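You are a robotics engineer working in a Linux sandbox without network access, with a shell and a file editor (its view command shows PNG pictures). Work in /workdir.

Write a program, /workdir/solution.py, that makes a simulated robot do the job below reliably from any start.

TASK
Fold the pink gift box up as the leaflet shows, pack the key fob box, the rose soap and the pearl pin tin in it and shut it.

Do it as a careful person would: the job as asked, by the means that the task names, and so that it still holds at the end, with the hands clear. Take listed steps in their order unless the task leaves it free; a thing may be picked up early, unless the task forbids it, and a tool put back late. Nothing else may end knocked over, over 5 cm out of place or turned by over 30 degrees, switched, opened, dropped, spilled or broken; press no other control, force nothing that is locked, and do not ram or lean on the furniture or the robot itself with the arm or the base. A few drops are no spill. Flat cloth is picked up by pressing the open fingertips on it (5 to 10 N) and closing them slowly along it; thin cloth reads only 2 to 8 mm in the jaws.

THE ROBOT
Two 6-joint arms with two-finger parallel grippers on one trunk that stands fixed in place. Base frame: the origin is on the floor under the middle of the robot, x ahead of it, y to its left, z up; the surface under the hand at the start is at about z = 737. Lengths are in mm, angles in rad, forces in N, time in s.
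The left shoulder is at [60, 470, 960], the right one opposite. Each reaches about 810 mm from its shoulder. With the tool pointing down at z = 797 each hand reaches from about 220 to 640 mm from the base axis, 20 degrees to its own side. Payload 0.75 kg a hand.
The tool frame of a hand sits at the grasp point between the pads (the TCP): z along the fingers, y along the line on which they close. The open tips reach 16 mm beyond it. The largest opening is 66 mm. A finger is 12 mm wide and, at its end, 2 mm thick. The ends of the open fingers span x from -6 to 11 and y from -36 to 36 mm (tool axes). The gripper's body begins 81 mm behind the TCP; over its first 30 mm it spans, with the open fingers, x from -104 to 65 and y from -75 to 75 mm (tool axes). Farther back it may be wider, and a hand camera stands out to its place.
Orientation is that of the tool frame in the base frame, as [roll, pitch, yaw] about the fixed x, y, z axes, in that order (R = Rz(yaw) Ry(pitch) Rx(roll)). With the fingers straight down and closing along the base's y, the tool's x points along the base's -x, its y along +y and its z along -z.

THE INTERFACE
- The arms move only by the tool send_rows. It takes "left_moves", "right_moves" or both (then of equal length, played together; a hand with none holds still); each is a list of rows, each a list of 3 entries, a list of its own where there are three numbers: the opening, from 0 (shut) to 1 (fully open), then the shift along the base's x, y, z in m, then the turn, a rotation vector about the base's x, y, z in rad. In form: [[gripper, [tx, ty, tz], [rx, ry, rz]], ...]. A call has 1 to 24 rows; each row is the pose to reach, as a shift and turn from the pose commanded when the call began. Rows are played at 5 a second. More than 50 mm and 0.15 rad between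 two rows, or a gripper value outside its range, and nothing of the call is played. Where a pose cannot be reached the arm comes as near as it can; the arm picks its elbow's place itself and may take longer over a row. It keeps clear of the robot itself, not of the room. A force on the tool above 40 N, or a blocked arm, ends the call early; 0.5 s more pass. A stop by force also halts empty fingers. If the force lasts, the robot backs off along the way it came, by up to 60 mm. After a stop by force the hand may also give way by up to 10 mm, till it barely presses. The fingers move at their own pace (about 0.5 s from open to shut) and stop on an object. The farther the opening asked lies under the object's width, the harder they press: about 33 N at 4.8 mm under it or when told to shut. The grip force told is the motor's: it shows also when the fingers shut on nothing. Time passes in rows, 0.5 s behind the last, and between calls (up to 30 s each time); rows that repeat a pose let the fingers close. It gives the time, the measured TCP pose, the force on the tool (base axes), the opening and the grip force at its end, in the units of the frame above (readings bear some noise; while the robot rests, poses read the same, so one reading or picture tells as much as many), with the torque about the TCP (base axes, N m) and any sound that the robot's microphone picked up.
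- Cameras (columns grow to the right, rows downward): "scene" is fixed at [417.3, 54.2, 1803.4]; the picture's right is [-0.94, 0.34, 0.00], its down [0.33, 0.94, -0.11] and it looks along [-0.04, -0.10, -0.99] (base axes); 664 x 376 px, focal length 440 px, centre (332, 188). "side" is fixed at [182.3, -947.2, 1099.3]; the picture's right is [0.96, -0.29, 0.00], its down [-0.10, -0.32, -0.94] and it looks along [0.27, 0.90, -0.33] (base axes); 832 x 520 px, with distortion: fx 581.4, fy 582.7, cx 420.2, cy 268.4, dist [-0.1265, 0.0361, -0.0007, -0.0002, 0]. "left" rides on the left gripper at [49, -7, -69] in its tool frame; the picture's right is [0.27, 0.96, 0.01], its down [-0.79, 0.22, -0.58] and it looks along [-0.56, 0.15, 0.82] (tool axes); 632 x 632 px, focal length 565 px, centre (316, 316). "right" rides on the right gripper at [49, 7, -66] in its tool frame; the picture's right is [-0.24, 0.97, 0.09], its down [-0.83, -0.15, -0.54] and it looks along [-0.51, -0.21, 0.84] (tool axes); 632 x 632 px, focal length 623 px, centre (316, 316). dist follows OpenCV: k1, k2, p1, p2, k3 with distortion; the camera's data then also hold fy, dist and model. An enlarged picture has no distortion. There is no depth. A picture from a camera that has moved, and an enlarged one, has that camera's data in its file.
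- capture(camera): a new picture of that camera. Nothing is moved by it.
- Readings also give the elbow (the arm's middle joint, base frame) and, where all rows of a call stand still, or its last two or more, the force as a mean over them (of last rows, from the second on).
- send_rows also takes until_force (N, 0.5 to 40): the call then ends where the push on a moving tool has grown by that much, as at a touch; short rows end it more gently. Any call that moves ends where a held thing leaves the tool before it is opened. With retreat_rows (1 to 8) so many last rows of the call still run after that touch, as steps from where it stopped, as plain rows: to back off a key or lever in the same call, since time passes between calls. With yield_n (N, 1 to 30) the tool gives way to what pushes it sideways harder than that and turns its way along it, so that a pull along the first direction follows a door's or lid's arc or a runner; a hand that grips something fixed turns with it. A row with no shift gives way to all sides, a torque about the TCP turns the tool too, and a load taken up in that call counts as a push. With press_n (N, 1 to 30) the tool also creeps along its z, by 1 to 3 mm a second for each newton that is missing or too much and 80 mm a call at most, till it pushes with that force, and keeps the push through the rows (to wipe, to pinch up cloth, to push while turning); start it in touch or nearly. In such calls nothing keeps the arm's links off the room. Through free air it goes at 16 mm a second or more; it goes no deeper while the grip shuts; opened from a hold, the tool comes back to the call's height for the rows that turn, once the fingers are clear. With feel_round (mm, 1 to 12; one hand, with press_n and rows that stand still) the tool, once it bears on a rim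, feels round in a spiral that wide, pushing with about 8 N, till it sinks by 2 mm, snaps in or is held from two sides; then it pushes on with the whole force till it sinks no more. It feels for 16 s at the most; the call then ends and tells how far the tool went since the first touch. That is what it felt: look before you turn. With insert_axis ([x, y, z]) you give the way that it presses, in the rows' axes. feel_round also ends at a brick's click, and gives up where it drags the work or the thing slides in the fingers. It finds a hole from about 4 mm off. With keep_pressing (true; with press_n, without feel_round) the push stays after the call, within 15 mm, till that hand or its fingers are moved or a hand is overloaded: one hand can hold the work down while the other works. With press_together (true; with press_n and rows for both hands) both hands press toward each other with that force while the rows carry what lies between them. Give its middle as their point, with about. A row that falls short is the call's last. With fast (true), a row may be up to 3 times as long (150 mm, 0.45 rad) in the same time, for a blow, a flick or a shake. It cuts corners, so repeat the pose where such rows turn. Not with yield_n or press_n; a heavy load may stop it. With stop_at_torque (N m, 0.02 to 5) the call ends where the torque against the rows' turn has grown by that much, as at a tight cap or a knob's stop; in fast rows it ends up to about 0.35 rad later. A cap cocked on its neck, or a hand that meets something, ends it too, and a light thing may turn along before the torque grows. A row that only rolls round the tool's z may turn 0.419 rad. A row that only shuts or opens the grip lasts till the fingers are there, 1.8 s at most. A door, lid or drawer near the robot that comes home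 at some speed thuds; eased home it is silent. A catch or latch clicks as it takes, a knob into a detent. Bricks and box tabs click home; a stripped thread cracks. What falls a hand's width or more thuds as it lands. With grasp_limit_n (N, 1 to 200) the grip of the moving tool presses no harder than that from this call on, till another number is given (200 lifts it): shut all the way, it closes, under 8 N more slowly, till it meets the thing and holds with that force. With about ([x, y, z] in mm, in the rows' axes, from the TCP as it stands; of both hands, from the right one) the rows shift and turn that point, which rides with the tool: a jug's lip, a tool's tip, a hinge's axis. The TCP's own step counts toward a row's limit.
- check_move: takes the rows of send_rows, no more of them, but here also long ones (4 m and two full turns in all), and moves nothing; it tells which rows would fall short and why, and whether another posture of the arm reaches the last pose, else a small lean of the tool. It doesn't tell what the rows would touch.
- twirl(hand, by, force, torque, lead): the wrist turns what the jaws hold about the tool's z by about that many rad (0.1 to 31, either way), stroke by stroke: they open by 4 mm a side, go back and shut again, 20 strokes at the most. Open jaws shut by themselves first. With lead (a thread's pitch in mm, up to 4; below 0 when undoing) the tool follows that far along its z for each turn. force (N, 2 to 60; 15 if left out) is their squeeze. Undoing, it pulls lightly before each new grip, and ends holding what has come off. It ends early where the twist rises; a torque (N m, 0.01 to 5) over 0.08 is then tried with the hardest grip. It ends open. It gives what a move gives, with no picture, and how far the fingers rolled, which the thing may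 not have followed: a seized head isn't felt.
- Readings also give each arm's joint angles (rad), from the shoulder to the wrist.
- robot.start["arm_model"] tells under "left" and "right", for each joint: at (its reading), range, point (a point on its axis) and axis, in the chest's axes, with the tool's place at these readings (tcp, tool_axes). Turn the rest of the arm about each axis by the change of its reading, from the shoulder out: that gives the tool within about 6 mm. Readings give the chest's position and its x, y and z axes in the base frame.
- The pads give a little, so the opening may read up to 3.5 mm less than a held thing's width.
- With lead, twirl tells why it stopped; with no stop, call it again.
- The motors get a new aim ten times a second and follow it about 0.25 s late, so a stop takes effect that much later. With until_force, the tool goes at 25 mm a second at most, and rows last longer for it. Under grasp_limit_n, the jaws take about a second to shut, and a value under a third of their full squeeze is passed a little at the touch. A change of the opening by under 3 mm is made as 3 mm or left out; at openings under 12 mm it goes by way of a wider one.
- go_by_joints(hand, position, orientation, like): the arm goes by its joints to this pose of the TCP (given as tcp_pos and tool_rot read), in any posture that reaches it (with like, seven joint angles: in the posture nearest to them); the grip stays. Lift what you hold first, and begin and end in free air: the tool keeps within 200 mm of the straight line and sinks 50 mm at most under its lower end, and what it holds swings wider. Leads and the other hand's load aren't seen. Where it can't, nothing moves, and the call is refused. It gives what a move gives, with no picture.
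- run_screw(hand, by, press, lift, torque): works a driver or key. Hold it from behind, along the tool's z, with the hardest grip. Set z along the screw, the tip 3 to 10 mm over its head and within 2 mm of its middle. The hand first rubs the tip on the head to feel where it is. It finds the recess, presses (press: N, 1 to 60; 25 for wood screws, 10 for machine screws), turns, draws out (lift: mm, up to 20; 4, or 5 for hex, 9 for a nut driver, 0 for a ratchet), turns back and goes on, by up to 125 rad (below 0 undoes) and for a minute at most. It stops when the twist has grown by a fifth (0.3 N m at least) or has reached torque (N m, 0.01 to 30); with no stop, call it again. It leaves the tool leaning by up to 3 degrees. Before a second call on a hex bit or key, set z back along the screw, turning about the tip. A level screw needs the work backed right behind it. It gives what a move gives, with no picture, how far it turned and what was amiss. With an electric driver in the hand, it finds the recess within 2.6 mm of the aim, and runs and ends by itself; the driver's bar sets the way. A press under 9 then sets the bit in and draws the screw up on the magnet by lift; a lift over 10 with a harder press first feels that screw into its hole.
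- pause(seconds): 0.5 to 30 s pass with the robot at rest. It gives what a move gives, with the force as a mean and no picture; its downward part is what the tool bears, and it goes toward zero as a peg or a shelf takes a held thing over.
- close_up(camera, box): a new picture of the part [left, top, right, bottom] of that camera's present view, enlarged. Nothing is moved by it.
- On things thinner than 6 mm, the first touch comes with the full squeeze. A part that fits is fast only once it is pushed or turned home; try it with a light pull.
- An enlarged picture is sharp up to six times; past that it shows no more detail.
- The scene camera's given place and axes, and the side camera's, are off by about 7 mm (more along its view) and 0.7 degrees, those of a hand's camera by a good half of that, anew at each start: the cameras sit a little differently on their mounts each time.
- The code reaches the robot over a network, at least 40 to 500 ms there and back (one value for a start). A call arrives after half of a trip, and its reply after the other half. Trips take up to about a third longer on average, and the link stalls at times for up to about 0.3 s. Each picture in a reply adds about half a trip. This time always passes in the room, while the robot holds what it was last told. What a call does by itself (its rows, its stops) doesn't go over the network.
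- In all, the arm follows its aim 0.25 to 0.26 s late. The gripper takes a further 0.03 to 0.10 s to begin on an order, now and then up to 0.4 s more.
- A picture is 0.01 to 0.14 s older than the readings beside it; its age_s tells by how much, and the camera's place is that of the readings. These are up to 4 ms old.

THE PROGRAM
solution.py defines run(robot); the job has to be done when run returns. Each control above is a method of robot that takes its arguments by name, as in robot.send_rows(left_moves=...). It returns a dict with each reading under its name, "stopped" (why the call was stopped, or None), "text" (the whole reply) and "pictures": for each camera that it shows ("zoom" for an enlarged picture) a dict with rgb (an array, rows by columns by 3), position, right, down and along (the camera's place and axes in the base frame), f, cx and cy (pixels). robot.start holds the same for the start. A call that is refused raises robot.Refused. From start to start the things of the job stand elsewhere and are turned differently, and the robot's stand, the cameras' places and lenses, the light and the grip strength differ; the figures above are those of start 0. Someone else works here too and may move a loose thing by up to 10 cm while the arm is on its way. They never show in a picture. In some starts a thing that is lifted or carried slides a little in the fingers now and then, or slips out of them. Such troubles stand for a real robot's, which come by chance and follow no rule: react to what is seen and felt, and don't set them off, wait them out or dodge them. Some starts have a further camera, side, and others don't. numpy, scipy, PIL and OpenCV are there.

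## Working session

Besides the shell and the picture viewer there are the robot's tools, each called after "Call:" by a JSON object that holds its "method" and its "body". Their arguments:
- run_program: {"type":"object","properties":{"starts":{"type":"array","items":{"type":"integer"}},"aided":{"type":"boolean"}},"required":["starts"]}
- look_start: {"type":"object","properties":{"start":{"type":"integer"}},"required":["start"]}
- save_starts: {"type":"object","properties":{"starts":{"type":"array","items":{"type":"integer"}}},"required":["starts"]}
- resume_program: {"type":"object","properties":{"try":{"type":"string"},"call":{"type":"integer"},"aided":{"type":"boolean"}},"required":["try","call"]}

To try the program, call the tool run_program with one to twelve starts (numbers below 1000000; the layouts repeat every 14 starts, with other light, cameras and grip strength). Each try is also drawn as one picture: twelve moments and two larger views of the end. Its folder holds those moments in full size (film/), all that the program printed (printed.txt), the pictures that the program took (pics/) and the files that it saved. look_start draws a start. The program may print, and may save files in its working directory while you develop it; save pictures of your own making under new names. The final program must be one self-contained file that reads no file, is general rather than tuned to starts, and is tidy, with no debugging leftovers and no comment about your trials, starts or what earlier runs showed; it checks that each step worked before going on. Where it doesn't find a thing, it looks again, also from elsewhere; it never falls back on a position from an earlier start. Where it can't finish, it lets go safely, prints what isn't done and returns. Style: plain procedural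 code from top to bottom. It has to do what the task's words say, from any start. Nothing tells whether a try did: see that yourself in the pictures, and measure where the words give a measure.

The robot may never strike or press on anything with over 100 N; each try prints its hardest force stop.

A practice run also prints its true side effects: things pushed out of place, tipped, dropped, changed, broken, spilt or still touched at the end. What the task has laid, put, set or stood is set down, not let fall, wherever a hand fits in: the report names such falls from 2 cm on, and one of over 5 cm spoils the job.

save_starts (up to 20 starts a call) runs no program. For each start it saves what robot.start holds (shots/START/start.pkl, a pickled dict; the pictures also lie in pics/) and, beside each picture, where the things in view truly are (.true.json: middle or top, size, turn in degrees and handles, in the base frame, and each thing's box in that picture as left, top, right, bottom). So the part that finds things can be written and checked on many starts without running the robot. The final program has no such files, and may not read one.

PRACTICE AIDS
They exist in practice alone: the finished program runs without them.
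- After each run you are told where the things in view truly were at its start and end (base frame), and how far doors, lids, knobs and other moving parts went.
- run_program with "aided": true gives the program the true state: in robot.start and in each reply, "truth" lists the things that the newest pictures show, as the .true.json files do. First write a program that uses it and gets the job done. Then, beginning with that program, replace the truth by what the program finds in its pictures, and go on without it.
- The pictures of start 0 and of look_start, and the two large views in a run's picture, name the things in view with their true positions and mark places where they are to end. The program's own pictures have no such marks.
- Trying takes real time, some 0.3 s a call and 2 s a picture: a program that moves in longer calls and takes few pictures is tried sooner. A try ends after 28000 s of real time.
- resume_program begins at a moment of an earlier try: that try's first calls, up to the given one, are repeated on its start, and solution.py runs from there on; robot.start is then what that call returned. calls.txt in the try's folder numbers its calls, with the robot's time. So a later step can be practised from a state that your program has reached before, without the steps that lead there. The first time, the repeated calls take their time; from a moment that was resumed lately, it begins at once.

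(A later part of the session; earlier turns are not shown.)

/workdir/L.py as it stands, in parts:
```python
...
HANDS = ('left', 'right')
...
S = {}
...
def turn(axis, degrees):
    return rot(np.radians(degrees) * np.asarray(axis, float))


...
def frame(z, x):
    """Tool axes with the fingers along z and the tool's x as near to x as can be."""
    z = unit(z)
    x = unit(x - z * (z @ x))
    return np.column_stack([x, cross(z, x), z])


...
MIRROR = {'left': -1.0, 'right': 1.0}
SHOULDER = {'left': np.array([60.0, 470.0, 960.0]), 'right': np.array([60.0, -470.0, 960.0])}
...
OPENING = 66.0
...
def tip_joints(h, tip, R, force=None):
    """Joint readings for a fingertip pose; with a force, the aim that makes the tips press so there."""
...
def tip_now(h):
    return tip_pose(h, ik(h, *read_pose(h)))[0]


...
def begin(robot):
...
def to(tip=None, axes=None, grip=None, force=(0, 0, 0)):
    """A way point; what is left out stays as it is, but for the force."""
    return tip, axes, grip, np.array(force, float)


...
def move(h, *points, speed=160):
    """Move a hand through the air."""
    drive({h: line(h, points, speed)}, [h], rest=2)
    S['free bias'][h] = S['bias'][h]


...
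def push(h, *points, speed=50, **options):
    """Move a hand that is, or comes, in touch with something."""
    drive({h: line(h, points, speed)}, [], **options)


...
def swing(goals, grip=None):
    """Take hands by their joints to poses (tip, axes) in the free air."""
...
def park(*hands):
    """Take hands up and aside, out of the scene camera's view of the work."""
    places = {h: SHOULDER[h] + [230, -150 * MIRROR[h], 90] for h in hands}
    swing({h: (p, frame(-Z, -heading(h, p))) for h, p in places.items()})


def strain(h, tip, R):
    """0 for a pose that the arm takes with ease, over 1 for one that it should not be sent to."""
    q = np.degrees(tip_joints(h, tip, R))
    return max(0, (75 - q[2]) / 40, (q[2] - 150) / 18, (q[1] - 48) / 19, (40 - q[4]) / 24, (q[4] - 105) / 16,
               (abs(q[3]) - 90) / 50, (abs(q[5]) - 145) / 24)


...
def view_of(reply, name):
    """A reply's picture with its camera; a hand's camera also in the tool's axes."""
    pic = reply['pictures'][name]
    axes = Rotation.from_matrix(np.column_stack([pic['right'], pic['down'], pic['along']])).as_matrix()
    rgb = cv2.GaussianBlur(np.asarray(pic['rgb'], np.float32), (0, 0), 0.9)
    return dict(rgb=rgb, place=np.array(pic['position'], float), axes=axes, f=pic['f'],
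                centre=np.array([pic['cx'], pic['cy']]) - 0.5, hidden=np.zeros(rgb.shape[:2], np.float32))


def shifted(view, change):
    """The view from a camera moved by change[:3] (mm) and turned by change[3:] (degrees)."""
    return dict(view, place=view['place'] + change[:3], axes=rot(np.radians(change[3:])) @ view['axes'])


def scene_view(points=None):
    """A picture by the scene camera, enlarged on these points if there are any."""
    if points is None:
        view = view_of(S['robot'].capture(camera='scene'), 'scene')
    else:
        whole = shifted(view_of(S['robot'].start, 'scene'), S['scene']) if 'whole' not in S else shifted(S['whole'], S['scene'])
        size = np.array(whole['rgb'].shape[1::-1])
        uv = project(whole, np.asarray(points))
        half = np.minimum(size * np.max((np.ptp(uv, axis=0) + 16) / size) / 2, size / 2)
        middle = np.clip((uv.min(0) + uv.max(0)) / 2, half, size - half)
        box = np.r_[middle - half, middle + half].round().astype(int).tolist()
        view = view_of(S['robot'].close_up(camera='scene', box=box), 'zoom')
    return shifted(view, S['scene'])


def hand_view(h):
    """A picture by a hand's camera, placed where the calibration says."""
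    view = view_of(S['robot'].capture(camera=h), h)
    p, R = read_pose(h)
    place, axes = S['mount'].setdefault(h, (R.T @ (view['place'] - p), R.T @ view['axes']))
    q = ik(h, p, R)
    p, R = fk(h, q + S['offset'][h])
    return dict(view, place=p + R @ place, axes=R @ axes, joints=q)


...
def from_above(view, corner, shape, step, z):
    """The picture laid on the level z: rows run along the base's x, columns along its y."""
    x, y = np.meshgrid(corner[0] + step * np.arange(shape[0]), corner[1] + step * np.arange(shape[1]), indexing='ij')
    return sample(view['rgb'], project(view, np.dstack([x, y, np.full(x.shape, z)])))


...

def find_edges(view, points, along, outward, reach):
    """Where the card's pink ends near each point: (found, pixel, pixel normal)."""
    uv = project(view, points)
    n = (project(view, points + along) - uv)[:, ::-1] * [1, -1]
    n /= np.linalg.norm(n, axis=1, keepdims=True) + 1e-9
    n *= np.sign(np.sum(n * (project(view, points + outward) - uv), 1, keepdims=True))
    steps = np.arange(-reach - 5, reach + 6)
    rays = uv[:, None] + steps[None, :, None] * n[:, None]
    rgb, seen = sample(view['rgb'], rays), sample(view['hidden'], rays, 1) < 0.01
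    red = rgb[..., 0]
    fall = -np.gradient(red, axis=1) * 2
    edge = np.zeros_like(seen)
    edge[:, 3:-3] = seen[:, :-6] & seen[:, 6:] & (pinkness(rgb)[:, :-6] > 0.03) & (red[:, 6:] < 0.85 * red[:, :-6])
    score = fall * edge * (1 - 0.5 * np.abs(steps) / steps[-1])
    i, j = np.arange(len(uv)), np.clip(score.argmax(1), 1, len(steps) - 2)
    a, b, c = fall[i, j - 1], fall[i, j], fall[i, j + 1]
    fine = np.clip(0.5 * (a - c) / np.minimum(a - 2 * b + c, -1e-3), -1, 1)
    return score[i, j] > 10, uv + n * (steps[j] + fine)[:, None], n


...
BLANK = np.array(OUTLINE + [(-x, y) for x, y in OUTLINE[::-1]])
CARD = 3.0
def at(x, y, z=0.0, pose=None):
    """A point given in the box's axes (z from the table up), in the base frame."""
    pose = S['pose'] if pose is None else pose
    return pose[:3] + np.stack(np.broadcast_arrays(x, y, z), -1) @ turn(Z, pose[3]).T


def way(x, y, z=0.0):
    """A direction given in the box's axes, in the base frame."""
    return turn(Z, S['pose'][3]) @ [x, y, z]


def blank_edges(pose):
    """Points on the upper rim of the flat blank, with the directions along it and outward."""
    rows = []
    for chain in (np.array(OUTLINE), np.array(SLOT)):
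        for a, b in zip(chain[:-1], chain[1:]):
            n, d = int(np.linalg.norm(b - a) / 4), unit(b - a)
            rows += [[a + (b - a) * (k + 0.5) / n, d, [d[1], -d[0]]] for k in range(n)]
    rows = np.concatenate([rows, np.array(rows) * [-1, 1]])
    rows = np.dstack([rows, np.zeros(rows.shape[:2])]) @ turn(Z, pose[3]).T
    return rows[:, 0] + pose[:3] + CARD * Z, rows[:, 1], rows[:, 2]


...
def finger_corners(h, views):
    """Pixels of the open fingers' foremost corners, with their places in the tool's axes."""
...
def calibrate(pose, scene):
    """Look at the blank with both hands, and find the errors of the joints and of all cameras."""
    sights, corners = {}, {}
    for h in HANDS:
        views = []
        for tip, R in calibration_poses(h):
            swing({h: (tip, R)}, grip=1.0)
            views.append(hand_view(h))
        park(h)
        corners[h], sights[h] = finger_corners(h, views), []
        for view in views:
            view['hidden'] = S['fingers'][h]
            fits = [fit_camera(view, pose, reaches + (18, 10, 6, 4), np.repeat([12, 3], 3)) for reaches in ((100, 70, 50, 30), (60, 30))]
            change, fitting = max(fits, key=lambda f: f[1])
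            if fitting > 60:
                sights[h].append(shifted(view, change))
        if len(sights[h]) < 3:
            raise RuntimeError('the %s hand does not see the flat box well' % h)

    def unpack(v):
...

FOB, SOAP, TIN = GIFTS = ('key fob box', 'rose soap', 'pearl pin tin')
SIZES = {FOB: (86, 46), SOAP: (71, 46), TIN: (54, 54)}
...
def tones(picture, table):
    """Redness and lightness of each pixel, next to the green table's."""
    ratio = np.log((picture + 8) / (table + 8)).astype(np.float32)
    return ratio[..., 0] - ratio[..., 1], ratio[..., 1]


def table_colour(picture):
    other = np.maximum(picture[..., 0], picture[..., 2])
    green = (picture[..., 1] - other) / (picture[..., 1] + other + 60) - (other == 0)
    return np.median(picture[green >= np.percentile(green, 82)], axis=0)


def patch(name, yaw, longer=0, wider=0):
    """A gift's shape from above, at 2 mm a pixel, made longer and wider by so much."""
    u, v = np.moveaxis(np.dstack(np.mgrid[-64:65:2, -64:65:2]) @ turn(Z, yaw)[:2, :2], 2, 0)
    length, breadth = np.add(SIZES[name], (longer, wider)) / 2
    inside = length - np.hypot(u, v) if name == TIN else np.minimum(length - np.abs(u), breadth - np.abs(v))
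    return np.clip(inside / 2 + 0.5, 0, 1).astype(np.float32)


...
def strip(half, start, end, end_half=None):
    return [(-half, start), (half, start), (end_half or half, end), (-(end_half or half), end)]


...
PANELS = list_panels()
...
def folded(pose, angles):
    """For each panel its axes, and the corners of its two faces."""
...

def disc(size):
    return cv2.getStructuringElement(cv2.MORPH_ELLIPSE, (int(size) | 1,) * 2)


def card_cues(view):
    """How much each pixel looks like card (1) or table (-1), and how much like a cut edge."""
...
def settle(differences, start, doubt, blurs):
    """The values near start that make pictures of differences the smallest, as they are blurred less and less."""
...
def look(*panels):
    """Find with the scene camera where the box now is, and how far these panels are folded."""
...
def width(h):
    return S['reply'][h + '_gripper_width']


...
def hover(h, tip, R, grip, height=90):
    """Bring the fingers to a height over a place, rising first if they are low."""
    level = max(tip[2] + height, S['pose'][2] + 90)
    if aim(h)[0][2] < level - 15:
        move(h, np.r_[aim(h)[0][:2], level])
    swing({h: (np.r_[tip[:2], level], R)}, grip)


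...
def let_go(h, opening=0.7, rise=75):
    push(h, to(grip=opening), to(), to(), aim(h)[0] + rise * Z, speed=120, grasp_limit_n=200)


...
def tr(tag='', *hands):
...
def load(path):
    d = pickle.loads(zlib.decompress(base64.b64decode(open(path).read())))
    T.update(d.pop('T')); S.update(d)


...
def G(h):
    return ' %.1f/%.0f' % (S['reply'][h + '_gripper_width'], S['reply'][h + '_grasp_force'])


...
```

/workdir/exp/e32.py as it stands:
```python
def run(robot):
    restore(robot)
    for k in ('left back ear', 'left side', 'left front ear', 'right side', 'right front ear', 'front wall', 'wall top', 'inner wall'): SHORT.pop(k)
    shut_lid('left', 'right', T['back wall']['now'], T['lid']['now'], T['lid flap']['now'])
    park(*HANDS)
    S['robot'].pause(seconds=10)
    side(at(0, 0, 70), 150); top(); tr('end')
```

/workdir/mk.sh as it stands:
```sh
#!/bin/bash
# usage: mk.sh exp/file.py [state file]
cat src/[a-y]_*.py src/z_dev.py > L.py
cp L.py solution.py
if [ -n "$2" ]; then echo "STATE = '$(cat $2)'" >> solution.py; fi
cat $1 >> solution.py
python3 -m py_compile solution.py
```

```bash
cd /workdir && cat > src/e_gift.py <<'E'

# ---------------------------------------------------------------- finding the gifts

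FOB, SOAP, TIN = GIFTS = ('key fob box', 'rose soap', 'pearl pin tin')
SIZES = {FOB: (86, 46), SOAP: (71, 46), TIN: (54, 54)}
RADII = {FOB: 50, SOAP: 43, TIN: 29}
LIKENESS = {FOB: 0.5, SOAP: 0.2, TIN: 0.5}
TALL = 19
GRID = np.dstack(np.mgrid[-64:65:2, -64:65:2])


def tones(picture, table):
    """Redness and lightness of each pixel, next to the green table's."""
    ratio = np.log((picture + 8) / (table + 8)).astype(np.float32)
    return ratio[..., 0] - ratio[..., 1], ratio[..., 1]


def patch(name, yaw, longer=0, wider=0, x=0, y=0):
    """A gift's shape from above, at 2 mm a pixel, made longer and wider by so much."""
    u, v = np.moveaxis((GRID - [x, y]) @ turn(Z, yaw)[:2, :2], 2, 0)
    length, breadth = np.add(SIZES[name], (longer, wider)) / 2
    inside = (1 - np.hypot(u / length, v / breadth)) * length if name == TIN else np.minimum(length - np.abs(u), breadth - np.abs(v))
    return np.clip(inside / 2 + 0.5, 0, 1).astype(np.float32)


def spot_gift(view, name, middle, reach, taken=()):
    """The best likeness of a gift within reach of a point and away from the taken places, or None."""
    corner, level = np.subtract(middle[:2], reach) - 64, S['pose'][2] + 0.6 * TALL
    shown = dict(view, rgb=view['rgb'] * (1 - view['hidden'][..., None]))
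    picture = from_above(shown, corner - 0.5, 2 * np.add(reach, (65, 65)), 1, level)
    seen = cv2.erode(np.float32(picture.max(2) > 0), disc(5))[::2, ::2]
    red, light = tones(cv2.resize(picture, None, fx=0.5, fy=0.5, interpolation=cv2.INTER_AREA), S['table'][view['camera']])
    rosy, ground = np.clip(3.5 * red - 1.3, 0, 1) * seen, np.clip(1.8 - 12 * red, 0, 1) * seen
    bright = np.clip(6 * light - 0.1, 0, 1) * np.clip(12 * red - 0.4, 0, 1)
    own = seen * (np.clip(-0.7 - 2.5 * light, 0, 1) * (1 - rosy) if name == FOB else bright)

    def mean(image, weights):
        return cv2.matchTemplate(image, weights / weights.sum(), cv2.TM_CCORR)
    choices = []
    for yaw in range(0, 1 if name == TIN else 180, 9):
        if name == SOAP:
            core, ends = patch(name, yaw, -26, -6), patch(name, yaw, -3, -6) - patch(name, yaw, -15, -6)
            score = np.minimum(1.2 * mean(own, core), 1.5 * mean(rosy, ends)) - mean(rosy, core) / 2
        else:
            score = mean(own - rosy / 2, patch(name, yaw, -4, -4))
        score -= mean(own + 0.3 * (1 - ground), patch(name, yaw, 28, 28) - patch(name, yaw, 14, 14))
        for place in taken:
            cv2.circle(score, ((place[:2] - corner - 64) / 2).astype(int).tolist()[::-1], 18, -1, -1)
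        choices.append((score.max(), np.unravel_index(score.argmax(), score.shape), yaw))
    score, (i, j), yaw = max(choices, key=lambda c: c[0])
    if score < LIKENESS[name]:
        print('   no', name, 'score %.2f' % score)  # DEV
        return None
    card = cv2.morphologyEx(np.uint8(red > 0.4), cv2.MORPH_OPEN, disc(9)) * (1 - own)
    shape = (np.clip(16 * red - 1, 0, 1) * (1 - card))[i:i + 65, j:j + 65]
    fit = settle(lambda v: [2 * (patch(name, *v) - shape) * seen[i:i + 65, j:j + 65]], np.r_[yaw, 0, 0, 0, 0], np.full(5, 12), (3, 1.5))
    return dict(name=name, place=np.r_[corner + 64 + [2 * i, 2 * j] + fit[3:], S['pose'][2]], yaw=fit[0], score=score, size=np.add(SIZES[name], fit[1:3]))

E
python3 - <<'E'
s=open('/workdir/src/c_see.py').read()
s=s.replace('''    return dict(rgb=rgb, place=np.array(pic['position'], float), axes=axes, f=pic['f'],
''','''    return dict(camera=name.replace('zoom', 'scene'), rgb=rgb, place=np.array(pic['position'], float), axes=axes, f=pic['f'],
''')
s=s.replace("shifted(view_of(S['robot'].start, 'scene'), S['scene']) if 'whole' not in S else shifted(S['whole'], S['scene'])","shifted(S['whole'], S['scene'])")
s=s.replace("    return dict(view, place=p + R @ place, axes=R @ axes, joints=q)","    return dict(view, place=p + R @ place, axes=R @ axes, joints=q, hidden=S['fingers'].get(h, view['hidden']))")
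s=s.replace('''def find_edges''','''def table_colour(picture):
    other = np.maximum(picture[..., 0], picture[..., 2])
    green = (picture[..., 1] - other) / (picture[..., 1] + other + 60)
    return np.median(picture[green >= np.percentile(green, 92)], axis=0)


def disc(size):
    return cv2.getStructuringElement(cv2.MORPH_ELLIPSE, (int(size) | 1,) * 2)


def find_edges''')
open('/workdir/src/c_see.py','w').write(s)
s=open('/workdir/src/e_track.py').read()
s=s.replace('''def disc(size):
    return cv2.getStructuringElement(cv2.MORPH_ELLIPSE, (int(size) | 1,) * 2)


''','')
open('/workdir/src/e_track.py','w').write(s)
s=open('/workdir/src/d_cal.py').read()
s=s.replace('''        corners[h], sights[h] = finger_corners(h, views), []
''','''        corners[h], sights[h] = finger_corners(h, views), []
        S['table'][h] = table_colour(np.array([view['rgb'][::4, ::4] for view in views]))
''')
open('/workdir/src/d_cal.py','w').write(s)
E
mv src/e_gift.py src/h_gift.py; ./mk.sh exp/e32.py; cat > t4.py <<'E'
from L import *
import json,glob,time
for s in range(0,40,2):
    tt={}
    for f in glob.glob('shots/%d/pics/*.true.json'%s):
        for t in json.load(open(f))['things']: tt[t['name']]=t
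    v=view_of(pickle.load(open('shots/%d/start.pkl'%s,'rb')),'scene'); S['pose']=np.array([0,0,737,0.]); S['table']={'scene':table_colour(v['rgb'])}
    out='%2d'%s; t0=time.time(); taken=[]
    for g in (SOAP,TIN,FOB):
        f=spot_gift(v,g,(450,0),(320,560),taken)
        if not f: continue
        p=f['place']; taken.append(p)
        d=np.linalg.norm(p[:2]-tt[g]['centre'][:2])
        out+=' | %.2f %s dy%3.0f %s'%(f['score'],(p[:2]-tt[g]['centre'][:2]).round(),(f['yaw']-tt[g]['yaw']+90)%180-90 if g!=TIN else 0,(f['size']-tt[g]['size'][:2]).round())
    print(out)
print(time.time()-t0)
E
python3 t4.py; ls runs/063_start4/pics | grep png | tr '\n' ' '
```

```text
   no rose soap score 0.12
 0 | 0.96 [-2. -9.] dy  0 [4. 3.] | 0.65 [ 155. -418.] dy 43 [-19.  31.]
 2 | 0.59 [-8. -8.] dy  0 [11.  6.] | 0.86 [-7. -8.] dy  0 [ 1. -0.] | 0.93 [-10.  -9.] dy -1 [-2.  1.]
 4 | 0.99 [ 5. 12.] dy  1 [10.  5.] | 0.92 [3. 9.] dy  0 [1. 2.] | 0.95 [ 3. 12.] dy  0 [0. 3.]
 6 | 0.61 [  5. -18.] dy -0 [7. 9.] | 0.89 [  6. -16.] dy  0 [-1. -1.] | 0.94 [  6. -18.] dy -1 [-0.  0.]
 8 | 1.16 [-8.  8.] dy -1 [8. 6.] | 0.96 [-10.   6.] dy  0 [3. 1.] | 0.96 [-9.  6.] dy -1 [4. 2.]
10 | 0.59 [-14.  13.] dy  1 [17.  7.] | 0.99 [-13.  14.] dy  0 [2. 1.] | 0.67 [-9. 12.] dy  0 [3. 4.]
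12 | 0.40 [-7. 22.] dy  1 [12.  9.] | 0.99 [-3. 25.] dy  0 [2. 0.] | 0.93 [-6. 23.] dy  1 [6. 2.]
14 | 0.94 [6. 2.] dy -1 [13. 13.] | 0.92 [8. 3.] dy  0 [4. 5.] | 0.59 [167. 281.] dy-36 [-19.  31.]
16 | 1.10 [-8.  3.] dy  0 [10.  5.] | 0.82 [-7.  4.] dy  0 [-0. -1.] | 0.51 [ 22. -43.] dy 75 [17. 23.]
18 | 0.32 [13. -6.] dy  0 [10.  6.] | 1.00 [12. -6.] dy  0 [2. 1.] | 0.85 [14. -7.] dy  0 [-4.  0.]
20 | 0.82 [12. 16.] dy -0 [8. 7.] | 0.89 [10. 15.] dy  0 [-0.  0.] | 0.98 [12. 14.] dy -1 [-0. -2.]
22 | 1.14 [-8. -5.] dy -0 [11.  8.] | 0.94 [-13.  -5.] dy  0 [10.  0.] | 0.99 [-11.  -4.] dy -0 [0. 2.]
24 | 0.90 [ 3. 33.] dy -1 [10. 10.] | 0.84 [ 4. 33.] dy  0 [4. 4.] | 0.98 [ 6. 30.] dy  0 [1. 5.]
26 | 1.14 [-10.   4.] dy  0 [10.  8.] | 1.00 [-9.  5.] dy  0 [4. 3.] | 0.66 [-16.  -2.] dy  6 [14. 10.]
28 | 0.42 [11.  1.] dy -1 [15.  8.] | 1.00 [11. -0.] dy  0 [3. 4.] | 0.67 [ 59. 201.] dy 59 [ 3. 22.]
30 | 1.20 [5. 5.] dy  1 [11.  7.] | 0.93 [4. 5.] dy  0 [4. 3.] | 0.66 [137. 181.] dy-15 [ 5. 48.]
32 | 0.62 [ -8. -30.] dy -0 [11.  7.] | 0.87 [ -7. -28.] dy  0 [3. 2.] | 0.99 [ -7. -31.] dy -1 [-0.  4.]
34 | 0.73 [-19. -19.] dy -1 [13. 40.] | 0.99 [-6. -9.] dy  0 [1. 2.] | 0.57 [-5. 13.] dy 34 [ 3. 27.]
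   no pearl pin tin score 0.38
36 | 0.41 [ 202. -123.] dy 32 [ 3. 12.] | 0.69 [-10. -21.] dy-19 [35. 12.]
38 | 1.13 [1. 9.] dy  0 [9. 9.] | 0.97 [ 2. 10.] dy  0 [4. 2.] | 0.91 [ 5. 10.] dy  1 [2. 4.]
0.6325085163116455
407_zoom.png 411_scene.png 449_zoom.png 456_zoom.png 458_zoom.png 460_zoom.png 
```

```bash
cd /workdir && python3 - <<'E'
s=open('src/h_gift.py').read()
s=s.replace('''    return dict(name=name, place=np.r_[corner + 64 + [2 * i, 2 * j] + fit[3:], S['pose'][2]], yaw=fit[0], score=score, size=np.add(SIZES[name], fit[1:3]))
''','''    place = np.r_[corner + 64 + [2 * i, 2 * j] + fit[3:], S['pose'][2]]
    return dict(name=name, place=place, yaw=fit[0], sized=np.abs(fit[1:3] - 2).max() < 14, score=score, fit=fit)


def search_views():
    """Pictures of the table: by the scene camera, then by each hand from several places."""
    yield scene_view()
    for h in HANDS:
        for bearing in (-5, 20, 45):
            out = turn(Z, MIRROR[h] * bearing) @ X
            swing({h: (SHOULDER[h] + 400 * out + 110 * Z, frame(0.5 * out - Z, out))}, 1.0)
            yield hand_view(h)
        park(h)


def find_gift(name):
    """Look for a gift till a close picture bears it out."""
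    taken = [gift['place'] for other, gift in S['gifts'].items() if other != name]
    for view in search_views():
        wrong = []
        while len(wrong) < 3 and (gift := spot_gift(view, name, (450, 0), (320, 560), taken + wrong)):
            wrong.append(gift['place'])
            if view['camera'] == 'scene':
                gift = spot_gift(scene_view([gift['place'] + 85 * d for d in (X, -X, Y, -Y)]), name, gift['place'], 14)
            if gift and gift['sized']:
                gift_note(gift)  # DEV
                S['gifts'][name] = gift
                return gift
    raise RuntimeError('the %s is not to be found' % name)
''')
open('src/h_gift.py','w').write(s)
E
cat > src/h_pack.py <<'E'

# ---------------------------------------------------------------- moving the gifts

# For each gift: its place in the box (toward the robot, toward the lid) and the ways it may lie there.
PLACES = {FOB: (34, 4, (90, 270)), SOAP: (-36, -24, (0, 180)), TIN: (-32, 40, (90, 270))}
# Points on the outside of a hand, from its fingertips in the tool's axes: fingers, rail, cameras, wrist.
HULL = np.array([(x, side * (28 + 0.4 * d), -d) for d in range(6, 96, 6) for x in (5 + 0.18 * d, -5 - 0.42 * d) for side in (1, -1)] +
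                [(x, y, -d) for x in (-35, 25) for y in range(-75, 76, 25) for d in (95, 125)] +
                [(x, y, -d) for x, d in ((62, 85), (62, 105), (-65, 110), (-95, 110), (-120, 125), (-120, 155)) for y in (-25, 0, 25)] +
                [(x, y, -d) for x in (-40, 30) for y in (-35, 35) for d in (160, 200, 240)])


def room(tip, R, panels=PANELS):
    """How near a hand in this pose comes to these panels of the box."""
    points = tip + HULL @ R.T
    gaps = []
    for name in panels:
        axes, low, high = S['bounds'][name]
        gaps.append(np.maximum(0, np.maximum(low - points @ axes, points @ axes - high)))
    return np.linalg.norm(gaps, axis=2).min()


def carry_path(name, stops, first, spin):
    """Poses that take a gift, level and low, through these places; it rises where the tray's walls stand."""
    far = np.r_[0, np.cumsum(np.linalg.norm(np.diff(stops, axis=0), axis=1))] + np.linspace(0, 1e-3, len(stops))
    path = []
    for t in np.linspace(0, 1, 4 + int(far[-1] / 25)):
        place = np.array([np.interp(t * far[-1], far, values) for values in np.transpose(stops)])
        outside = np.linalg.norm(np.maximum(0, np.abs(in_box(place)[:2]) - 88)) - RADII[name]
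        place[2] = S['pose'][2] + (74 if outside < 35 and S['angle']['front'] > 45 else 36)
        path.append((place, turn(Z, t * spin) @ first))
    return path


def plan_carry(gift, place, yaws):
    """The hand and the path that take a gift to a place with the least strain and clear of the box, or None."""
    name, start = gift['name'], gift['place']
    S['bounds'] = {panel: (R, (faces @ R).min((0, 1)), (faces @ R).max((0, 1))) for panel, (R, faces) in folded(S['pose'], S['angle']).items()}
    choices = []
    for h in HANDS:
        for yaw in np.arange(0, 360, 20) if name == TIN else gift['yaw'] + np.array([0, 180]):
            for tilt in range(-40, 41, 10):
                first = frame(-Z, turn(Z, yaw) @ X) @ turn(Y, tilt)
                picking = max(strain(h, start + z * Z, first) for z in (5, 90))
                for spin in [(last - yaw) % 360 - back for last in yaws for back in (0, 360) if picking < 1.15]:
                    last = turn(Z, spin) @ first
                    worst = max(picking, *[strain(h, place + z * Z, last) for z in (5, 75)])
                    rolls = np.array([tip_joints(h, start, first)[5], tip_joints(h, place, last)[5]])
                    if worst < 1.15 and abs(spin) < 200:
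                        cost = 2 * worst**2 + abs(tilt) / 60 + np.abs(rolls).max() / 10 + abs(spin) / 900
                        choices.append((cost, h, first, spin))
    detours = [np.array([x, y, start[2]]) for x in range(240, 660, 45) for y in range(-400, 401, 50)]
    detours.sort(key=lambda p: np.linalg.norm(p - start) + np.linalg.norm(p - place))
    lid = ['lid', 'flap', ('wing', 1), ('wing', -1)]
    for cost, h, first, spin in sorted(choices, key=lambda c: c[0]):
        if min(room(start + 4 * Z, first), room(place + 4 * Z, turn(Z, spin) @ first)) < 2:
            continue
        for via in [[]] + [[p] for p in detours[:70]]:
            path = carry_path(name, [start, *via, place], first, spin)
            if all(strain(h, *pose) < 1.15 and room(*pose, lid) > 22 for pose in path):
                if np.abs(np.diff([tip_joints(h, *pose) for pose in path], axis=0)).max() < 2:
                    print('   plan', name, h, 'cost %.2f tilt %.0f spin %.0f' % (cost, np.degrees(np.arcsin(first[2, 0])), spin), via)  # DEV
                    return h, path
    return None


def pick(h, gift, R):
    """Look at a gift from close by, and take it if it still lies there. Tells whether the hand holds it."""
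    hover(h, gift['place'] + 20 * R[:, 0] - 80 * R[:, 2], R, 1, height=0)
    seen = spot_gift(hand_view(h), gift['name'], gift['place'], 30)
    gift_note(seen, gift)  # DEV
    if not seen or np.linalg.norm(seen['place'] - gift['place']) > 22:
        return False
    spin = 0 if gift['name'] == TIN else (seen['yaw'] - gift['yaw'] + 90) % 180 - 90
    if abs(spin) > 15:
        return False
    tip = seen['place'] + (4 + 5 * abs(R[2, 0]) + CARD * in_tray(seen['place'])) * Z
    move(h, to(tip + 26 * Z, turn(Z, spin) @ R))
    move(h, tip + 20 * Z)
    push(h, tip, rest=2)
    if tip_now(h)[2] > tip[2] + 8:
        return False
    push(h, to(grip=0), rest=6, grasp_limit_n=14)
    tr('held' + G(h), h)  # DEV
    return abs(width(h) - SIZES[gift['name']][1]) < 9


def carry(gift, h, path):
    """Take a gift along a path and set it down. Tells whether it stayed in the fingers."""
    arrived = False
    if pick(h, gift, path[0][1]):
        held, (place, R) = width(h), path[-1]
        place = np.r_[place[:2], S['pose'][2] + 4 + 5 * abs(R[2, 0]) + CARD * in_tray(place)]
        move(h, *[to(*pose) for pose in path], speed=120)
        if width(h) > held - 5:
            move(h, place + 24 * Z, speed=80)
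            push(h, place - Z, to(force=-2 * Z), speed=30)
        tr('down' + G(h), h)  # DEV
        arrived = width(h) > held - 5
        push(h, to(grip=min(1, (held + 9) / OPENING)), to(), to(), path[-1][0], speed=100, grasp_limit_n=200)
        move(h, *[to(tip + 15 * Z, R) for tip, R in path[::-1]])
    else:
        let_go(h, 1, 40)
    park(h)
    return arrived


def free_places(gift, poses):
    """Places on the bare table that lie clear of the blank in all these poses, the nearest first."""
    step, corner, radius = 4, np.array([150, -560]), RADII[gift['name']]
    picture = from_above(scene_view(), corner, (160, 280), step, S['pose'][2])
    red, light = tones(picture, S['table']['scene'])
    blue = tones(picture[..., ::-1], S['table']['scene'][::-1])[0]
    bare = np.uint8((np.abs(red) < 0.12) & (np.abs(blue) < 0.14) & (light > -0.6))
    cv2.circle(bare, ((gift['place'][:2] - corner) / step).astype(int).tolist()[::-1], (radius + 12) // step, 1, -1)
    clear = np.ones_like(bare)
    for pose in poses:
        cv2.fillPoly(clear, [((at(*BLANK.T, pose=pose)[:, :2] - corner) / step)[:, ::-1].round().astype(np.int32)], 0)
    gaps = [step * cv2.distanceTransform(mask, cv2.DIST_L2, 5) - radius for mask in (cv2.medianBlur(bare, 3), clear)]
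    places = [np.r_[corner + 3 * step * cell, S['pose'][2]] for cell in np.argwhere(((gaps[0] > 8) & (gaps[1] > 14))[::3, ::3])]
    return sorted((p for p in places if p[0] > 265), key=lambda p: np.linalg.norm(p - gift['place']))


def clear_room(poses):
    """Set those gifts aside that lie where the blank is to be slid and folded."""
    outlines = [np.float32(at(*BLANK.T, pose=pose)[:, :2]) for pose in poses]

    def depth(name):
        return RADII[name] + max(cv2.pointPolygonTest(outline, S['gifts'][name]['place'][:2].tolist(), True) for outline in outlines)
    for name in sorted(GIFTS, key=depth):
        for _ in range(4):
            gift = S['gifts'][name]
            if depth(name) < -4:
                break
            places, plan = free_places(gift, poses), None
            while places and not plan:
                plan = plan_carry(gift, places[0], gift['yaw'] + np.arange(0, 360, 30))
                places = [p for p in places if np.linalg.norm(p - places[0]) > 35]
            if not plan:
                raise RuntimeError('there is no room to set the %s aside' % name)
            carry(gift, *plan)
            find_gift(name)
        else:
            raise RuntimeError('the %s is still in the way' % name)


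def packed(name):
    """Whether the scene camera sees a gift at its place in the box."""
    x, y, _ = PLACES[name]
    gift = spot_gift(scene_view([at(0, 0) + 120 * d for d in (X, -X, Y, -Y)]), name, at(x * near_side(), y), 14)
    gift_note(gift)  # DEV
    if gift:
        S['gifts'][name] = gift
    return bool(gift)


def pack(name):
    x, y, yaws = PLACES[name]
    for _ in range(5):
        look()
        gift = find_gift(name)
        plan = plan_carry(gift, at(x * near_side(), y), S['pose'][3] + np.array(yaws))
        if not plan:
            raise RuntimeError('no hand can bring the %s to the box' % name)
        if carry(gift, *plan) and packed(name):
            return
    raise RuntimeError('the %s does not stay in the fingers' % name)

E
python3 - <<'E'
s=open('/workdir/src/d_cal.py').read()
s=s.replace('''def blank_edges''','''def in_box(point):
    """A point of the base frame in the box's axes."""
    return (point - S['pose'][:3]) @ turn(Z, S['pose'][3])


def in_tray(point):
    return np.abs(in_box(point)[:2]).max() < 85


def near_side():
    """Sign of the box's x on the side toward the robot."""
    return 1 if way(1, 0)[0] < 0 else -1


def blank_edges''')
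open('/workdir/src/d_cal.py','w').write(s)
E
cat >> src/z_dev.py <<'E'


def gift_note(g, before=None):
    if g is None:
        print('   gift none'); return
    s = '   %s score %.2f at %s fit %s' % (g['name'], g['score'], g['place'][:2].round(), g['fit'][1:3].round())
    if before is not None: s += ' moved %s %.0f' % ((g['place'] - before['place'])[:2], (g['yaw'] - before['yaw'] + 90) % 180 - 90)
    print(s)
E
./mk.sh exp/e32.py; cat > t5.py <<'E'
import L
from L import *
import json,glob,time,sys
class Rb: pass
for s in [int(a) for a in sys.argv[1:]]:
    tt={}
    for f in glob.glob('shots/%d/pics/*.true.json'%s):
        for t in json.load(open(f))['things']: tt[t['name']]=t
    r=Rb(); r.start=pickle.load(open('shots/%d/start.pkl'%s,'rb')); begin(r)
    v=view_of(r.start,'scene'); S['table']={'scene':table_colour(v['rgb'])}; L.scene_view=lambda *a:v
    b=tt['pink gift box']; S['pose']=np.r_[b['centre'][:2],737,b['yaw']]; S['angle']={k:0 for k in PANELS}
    S['gifts']={g:dict(name=g,place=np.r_[tt[g]['centre'][:2],737],yaw=tt[g]['yaw']) for g in GIFTS}
    m=near_side(); st=lambda x,y: np.array([x,y*m,737,90+90*m])
    goal=st(392,np.clip(S['pose'][1]*m,-35,-10)); d=goal-S['pose']; d[3]=(d[3]+180)%360-180
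    poses=[S['pose']+t*d for t in np.linspace(0,1,8)]+[st(365,0)]
    def fake(gift,h,path):
        R=path[-1][1]; S['gifts'][gift['name']]=dict(gift,place=np.r_[path[-1][0][:2],737],yaw=np.degrees(np.arctan2(R[1,1],R[0,1]))+90); print('     ',gift['place'][:2],'->',path[-1][0][:2])
    L.carry=fake; L.find_gift=lambda n:0
    print('start',s); t0=time.time()
    try: clear_room(poses)
    except RuntimeError as e: print(e); continue
    S['pose']=st(360,30); S['angle']={k:90 for k in PANELS}; S['angle'].update(base=0,back=35,lid=25,flap=49)
    for g in GIFTS:
        x,y,yaws=PLACES[g]
        if not plan_carry(S['gifts'][g],at(x*m,y),S['pose'][3]+np.array(yaws)): print('NO PLAN',g)
    print('   %.1fs'%(time.time()-t0))
E
python3 t5.py 14 1 2 3 4 5 6 21 8 37 10 11 12 13 | sed 's/key fob box/fob/; s/rose soap/soap/; s/pearl pin tin/tin/; s/plan //; s/\[\]//' | tr -s ' ' | tr '\n' ';' | sed 's/start/\nstart/g'
```

```text
start 14; tin left cost 0.02 tilt 0 spin -2 ; [434. 153.] -> [486. 208.]; fob left cost 0.23 tilt 0 spin 0 ; [333. 129.] -> [522. 208.]; fob left cost 0.35 tilt 0 spin -120 ; soap left cost 0.28 tilt 0 spin 53 ; tin left cost 0.70 tilt -10 spin -30 ; 0.8s;
start 1; soap left cost 0.86 tilt -20 spin -30 ; [444. 217.] -> [582. 148.]; fob left cost 1.24 tilt 20 spin -150 ; [354. 151.] -> [594. 148.];NO PLAN fob;NO PLAN soap; tin left cost 0.70 tilt -10 spin -30 ; 0.3s;
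start 2; fob left cost 0.66 tilt 0 spin -2 ; soap left cost 0.23 tilt 0 spin 9 ; tin left cost 0.74 tilt -10 spin -10 ; 0.2s;
start 3; fob left cost 0.24 tilt 0 spin 44 ;NO PLAN soap; tin left cost 0.71 tilt -10 spin -30 ; 0.2s;
start 4; fob left cost 0.24 tilt 0 spin -84 ; soap left cost 0.24 tilt 0 spin -16 ; tin left cost 0.80 tilt 10 spin 50 ; 0.2s;
start 5; soap left cost 0.24 tilt 10 spin 0 ; [412. 236.] -> [366. 340.]; fob left cost 0.60 tilt 0 spin -22 ; soap left cost 0.40 tilt 0 spin 78 ; tin left cost 0.70 tilt -10 spin -30 ; 0.3s;
start 6; tin left cost 0.19 tilt 10 spin 3 ; [294. 162.] -> [294. 244.]; fob left cost 0.27 tilt 0 spin 32 ; soap left cost 0.29 tilt 0 spin 62 ; tin left cost 0.80 tilt 10 spin 50 ; 0.8s;
start 21; tin right cost 0.28 tilt -10 spin 2 ; [ 529. -186.] -> [ 558. -200.]; soap right cost 1.37 tilt -30 spin 0 ; [537. -26.] -> [594. -92.];there is no room to set the fob aside;
start 8; tin left cost 1.63 tilt -30 spin 16 ; [529. 56.] -> [582. 52.]; soap left cost 1.77 tilt -40 spin -30 ; [327. 167.] -> [606. 76.];NO PLAN fob;NO PLAN soap;NO PLAN tin; 0.4s;
start 37; fob left cost 0.03 tilt 0 spin 0 ; [476. 358.] -> [510. 388.]; soap left cost 0.30 tilt 10 spin 30 ; [387. 352.] -> [354. 412.];NO PLAN fob;NO PLAN soap;NO PLAN tin; 5.7s;
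start 10; fob left cost 0.15 tilt 0 spin -69 ; soap left cost 0.78 tilt 0 spin 55 ; tin left cost 0.74 tilt -10 spin -10 ; 0.2s;
start 11; tin left cost 2.01 tilt -40 spin -3 ; [547. -18.] -> [582. 4.]; soap left cost 1.13 tilt -30 spin 90 ; [275. 159.] -> [582. 112.]; fob left cost 0.90 tilt 0 spin -8 ;NO PLAN soap;NO PLAN tin; 0.3s;
start 12; fob left cost 0.27 tilt 0 spin -128 ; soap left cost 0.33 tilt 0 spin 86 ;NO PLAN tin; 0.1s;
start 13; soap left cost 0.05 tilt 0 spin 0 ; [476. 221.] -> [498. 220.]; tin left cost 1.60 tilt -30 spin -22 ; [267. 47.] -> [642. 148.]; fob left cost 1.82 tilt 0 spin -12 ; soap left cost 0.22 tilt 0 spin 2 ;NO PLAN tin; 1.4s;
```

```bash
cd /workdir && python3 - <<'E'
import cv2,os,numpy as np
ims=[]
for s,c in ((7,'left'),(21,'side'),(35,'side'),(7,'side'),(0,'left'),(1,'left')):
    f='shots/%d/pics/000_%s.png'%(s,c)
    if os.path.exists(f):
        im=cv2.imread(f); ims.append(cv2.resize(im,None,fx=400/im.shape[0],fy=400/im.shape[0],interpolation=cv2.INTER_AREA)); print(f)
cv2.imwrite('v/a.png',np.hstack(ims[:4]))
E
```

```text
shots/7/pics/000_left.png
shots/21/pics/000_side.png
shots/35/pics/000_side.png
shots/7/pics/000_side.png
shots/0/pics/000_left.png
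shots/1/pics/000_left.png
```

View /workdir/v/a.png

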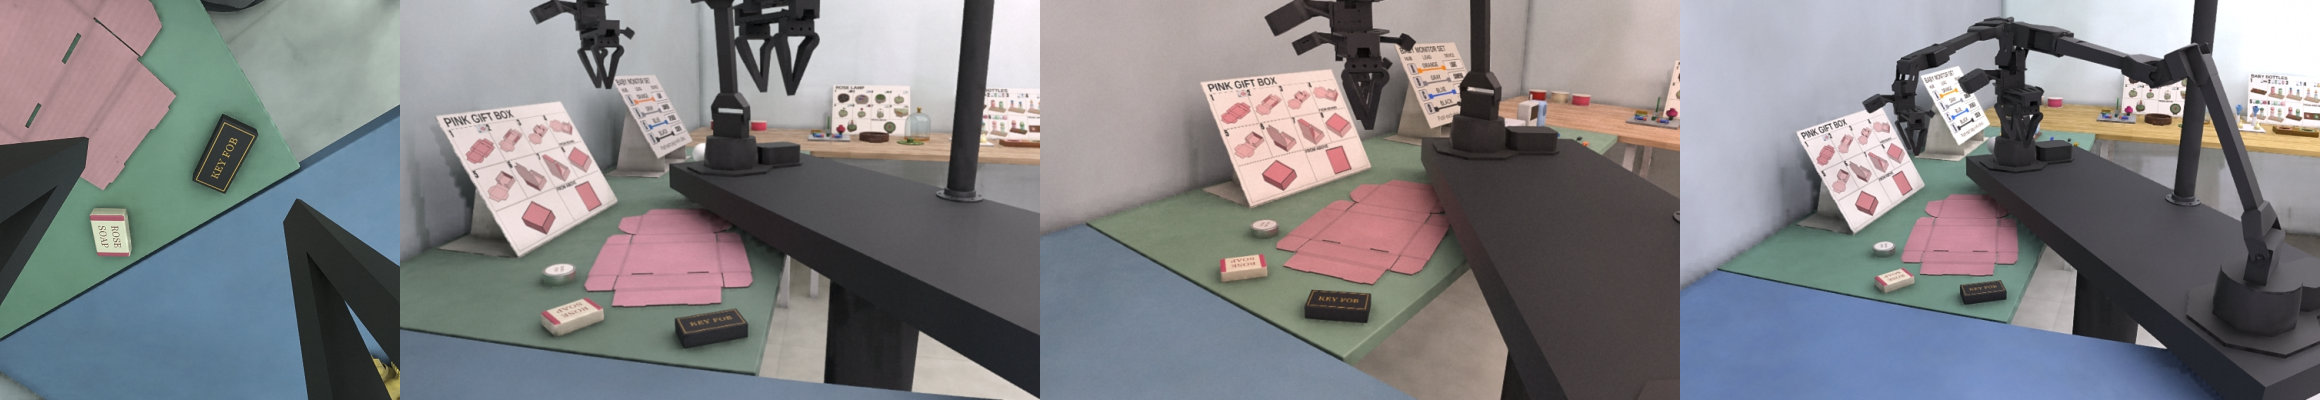

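```bash
cd /workdir && python3 - <<'E'
s=open('src/h_gift.py').read()
s=s.replace("* (1 - rosy) if name == FOB","* (1 - rosy) * (1 - ground) if name == FOB")
open('src/h_gift.py','w').write(s)
s=open('src/h_pack.py').read()
a=s.index('def free_places'); b=s.index('def packed')
s=s[:a]+'''def free_places(gift, outlines):
    """Places on the bare table that lie clear of these outlines: first those that are near and easy to reach."""
    step, corner, radius = 4, np.array([150, -560]), RADII[gift['name']]
    picture = from_above(scene_view(), corner, (160, 280), step, S['pose'][2])
    red, light = tones(picture, S['table']['scene'])
    blue = cv2.blur(np.float32(tones(picture[..., ::-1], S['table']['scene'][::-1])[0] > 0.15), (15, 15))
    bare, clear = np.uint8((red < 0.07) & (light > -0.7) & (light < 0.2)), np.ones(red.shape, np.uint8)

    def cells(points):
        return ((points[..., :2] - corner) / step)[..., ::-1].round().astype(np.int32)
    cv2.circle(bare, cells(gift['place']).tolist(), (radius + 12) // step, 1, -1)
    for outline in outlines:
        cv2.fillPoly(clear, [cells(outline)], 0)
    for name in set(GIFTS) - {gift['name']}:
        cv2.circle(clear, cells(S['gifts'][name]['place']).tolist(), (RADII[name] + 8) // step, 0, -1)
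    gaps = [step * cv2.distanceTransform(mask, cv2.DIST_L2, 5) - radius for mask in (cv2.medianBlur(bare, 3), clear)]
    choices = []
    for cell in 3 * np.argwhere(((gaps[0] > 8) & (gaps[1] > 14))[::3, ::3]):
        place = np.r_[corner + step * cell, S['pose'][2]]
        reach = min(np.linalg.norm((place - SHOULDER[h])[:2]) + extra for h, extra in zip(roles(), (0, 60)))
        if place[0] > 300:
            choices.append((np.linalg.norm(place - gift['place']) + 3 * max(0, reach - 490) + 150 * blue[tuple(cell)], place))
    return [place for _, place in sorted(choices, key=lambda c: c[0])]


def set_aside(gift, outlines):
    """Take a gift to a free place on the table."""
    places = [p for p in free_places(gift, outlines) if np.linalg.norm(p - gift['place']) > 25]
    while places:
        if plan := plan_carry(gift, places[0], gift['yaw'] + np.arange(0, 360, 30)):
            return carry(gift, *plan)
        places = [p for p in places if np.linalg.norm(p - places[0]) > 35]
    raise RuntimeError('there is no room to set the %s aside' % gift['name'])


def clear_room(poses):
    """Set those gifts aside that lie where the blank is to be slid and folded."""
    outlines = [np.float32(at(*BLANK.T, pose=pose)[:, :2]) for pose in poses]

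    def depth(name):
        return RADII[name] + max(cv2.pointPolygonTest(outline, S['gifts'][name]['place'][:2].tolist(), True) for outline in outlines)
    for _ in range(8):
        in_the_way = [name for name in GIFTS if depth(name) > 0]
        if not in_the_way:
            return
        name = min(in_the_way, key=depth)
        set_aside(S['gifts'][name], outlines)
        find_gift(name)
    raise RuntimeError('the gifts are still in the way')


'''+s[b:]
s=s.replace('''        if not plan:
            raise RuntimeError('no hand can bring the %s to the box' % name)
        if carry''','''        if not plan:
            set_aside(gift, [at(*np.transpose(strip(150, -150, 260)))])
        elif carry''').replace("for _ in range(5):\n        look()","for _ in range(6):\n        look()").replace("does not stay in the fingers","could not be put in the box")
open('src/h_pack.py','w').write(s)
s=open('src/d_cal.py').read()
s=s.replace('''def blank_edges''','''def roles():
    """The hand at the box's front, and the hand at its lid."""
    return HANDS[::near_side()]


def station(x, y):
    """The box's pose when it lies across the robot at x, moved toward its own front by y."""
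    return np.array([x, y * near_side(), S['pose'][2], 180 * np.round(S['pose'][3] / 180)])


def blank_edges''')
open('src/d_cal.py','w').write(s)
s=open('t5.py').read()
s=s.replace("S['pose']=st(360,30)","S['pose']=st(360,30*m)").replace("print('NO PLAN',g)","""
            print('HOP'); set_aside(S['gifts'][g], [at(*np.transpose(strip(150, -150, 260)))])
            if not plan_carry(S['gifts'][g],at(x*m,y),S['pose'][3]+np.array(yaws)): print('NO PLAN',g)
        S['gifts'][g]['place']=at(x*m,y)""")
s=s.replace("L.scene_view=lambda *a:v","L.scene_view=lambda *a:v; v['rgb'][cv2.dilate(np.uint8(v['rgb'].max(2)<0.6*S['table']['scene'][1]),disc(9))>0]=S['table']['scene']")
open('t5.py','w').write(s)
E
./mk.sh exp/e32.py
python3 t5.py 14 1 2 3 4 5 6 21 8 37 10 11 12 13 | sed 's/key fob box/fob/; s/rose soap/soap/; s/pearl pin tin/tin/; s/plan //; s/\[\]//; s/cost//; s/tilt //; s/spin //' | tr -s ' ' | tr '\n' ';' | sed 's/start/\nstart/g'
```

```text
start 14; tin left 0.03 0 -2 ; [434. 153.] -> [498. 232.]; fob left 0.32 10 -30 ; [333. 129.] -> [306. 304.]; fob left 0.66 0 -90 ; soap left 0.28 0 53 ; tin left 0.70 -10 -30 ; 0.9s;
start 1; soap left 0.07 0 0 ; [444. 217.] -> [438. 256.]; fob left 0.17 10 0 ; [354. 151.] -> [318. 268.]; fob left 0.35 0 -46 ; soap left 0.23 0 -8 ; tin left 0.70 -10 -30 ; 0.3s;
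start 2; fob left 0.66 0 -2 ; soap left 0.23 0 9 ; tin left 0.74 -10 -10 ; 0.2s;
start 3; fob left 0.24 0 44 ;HOP; soap left 0.87 -30 30 ; [569. 128.] -> [486. 244.]; soap left 0.26 0 -29 ; tin left 0.71 -10 -30 ; 0.2s;
start 4; fob left 0.24 0 -84 ; soap left 0.24 0 -16 ; tin left 0.80 10 50 ; 0.2s;
start 5; soap left 0.24 10 0 ; [412. 236.] -> [378. 352.]; fob left 0.60 0 -22 ; soap left 0.36 0 78 ; tin left 0.70 -10 -30 ; 0.3s;
start 6; tin left 0.19 10 3 ; [294. 162.] -> [306. 244.]; fob left 0.27 0 32 ; soap left 0.29 0 62 ; tin left 0.77 10 30 ; 0.9s;
start 21; tin right 0.44 0 -28 ; [ 529. -186.] -> [ 366. -524.]; soap right 1.31 40 -30 ; [537. -26.] -> [ 582. -260.]; fob left 0.07 0 0 ; [377. 89.] -> [498. 280.]; fob left 0.16 0 -82 ;HOP; soap right 0.46 -10 -30 ; [ 582. -260.] -> [ 474. -368.];NO PLAN soap;HOP; tin right 0.19 10 -8 ; [ 366. -524.] -> [ 342. -536.];NO PLAN tin; 17.5s;
start 8; tin left 0.94 -20 46 ; [529. 56.] -> [486. 220.]; soap left 0.25 10 0 ; [327. 167.] -> [318. 256.];HOP;Traceback (most recent call last):
  File "/workdir/t5.py", line 26, in <module>
    print('HOP'); set_aside(S['gifts'][g], [at(*np.transpose(strip(150, -150, 260)))])
                  ~~~~~~~~~^^^^^^^^^^^^^^^^^^^^^^^^^^^^^^^^^^^^^^^^^^^^^^^^^^^^^^^^^^^
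  File "/workdir/L.py", line 1266, in set_aside
    raise RuntimeError('there is no room to set the %s aside' % gift['name'])
RuntimeError: there is no room to set the key fob box aside
```

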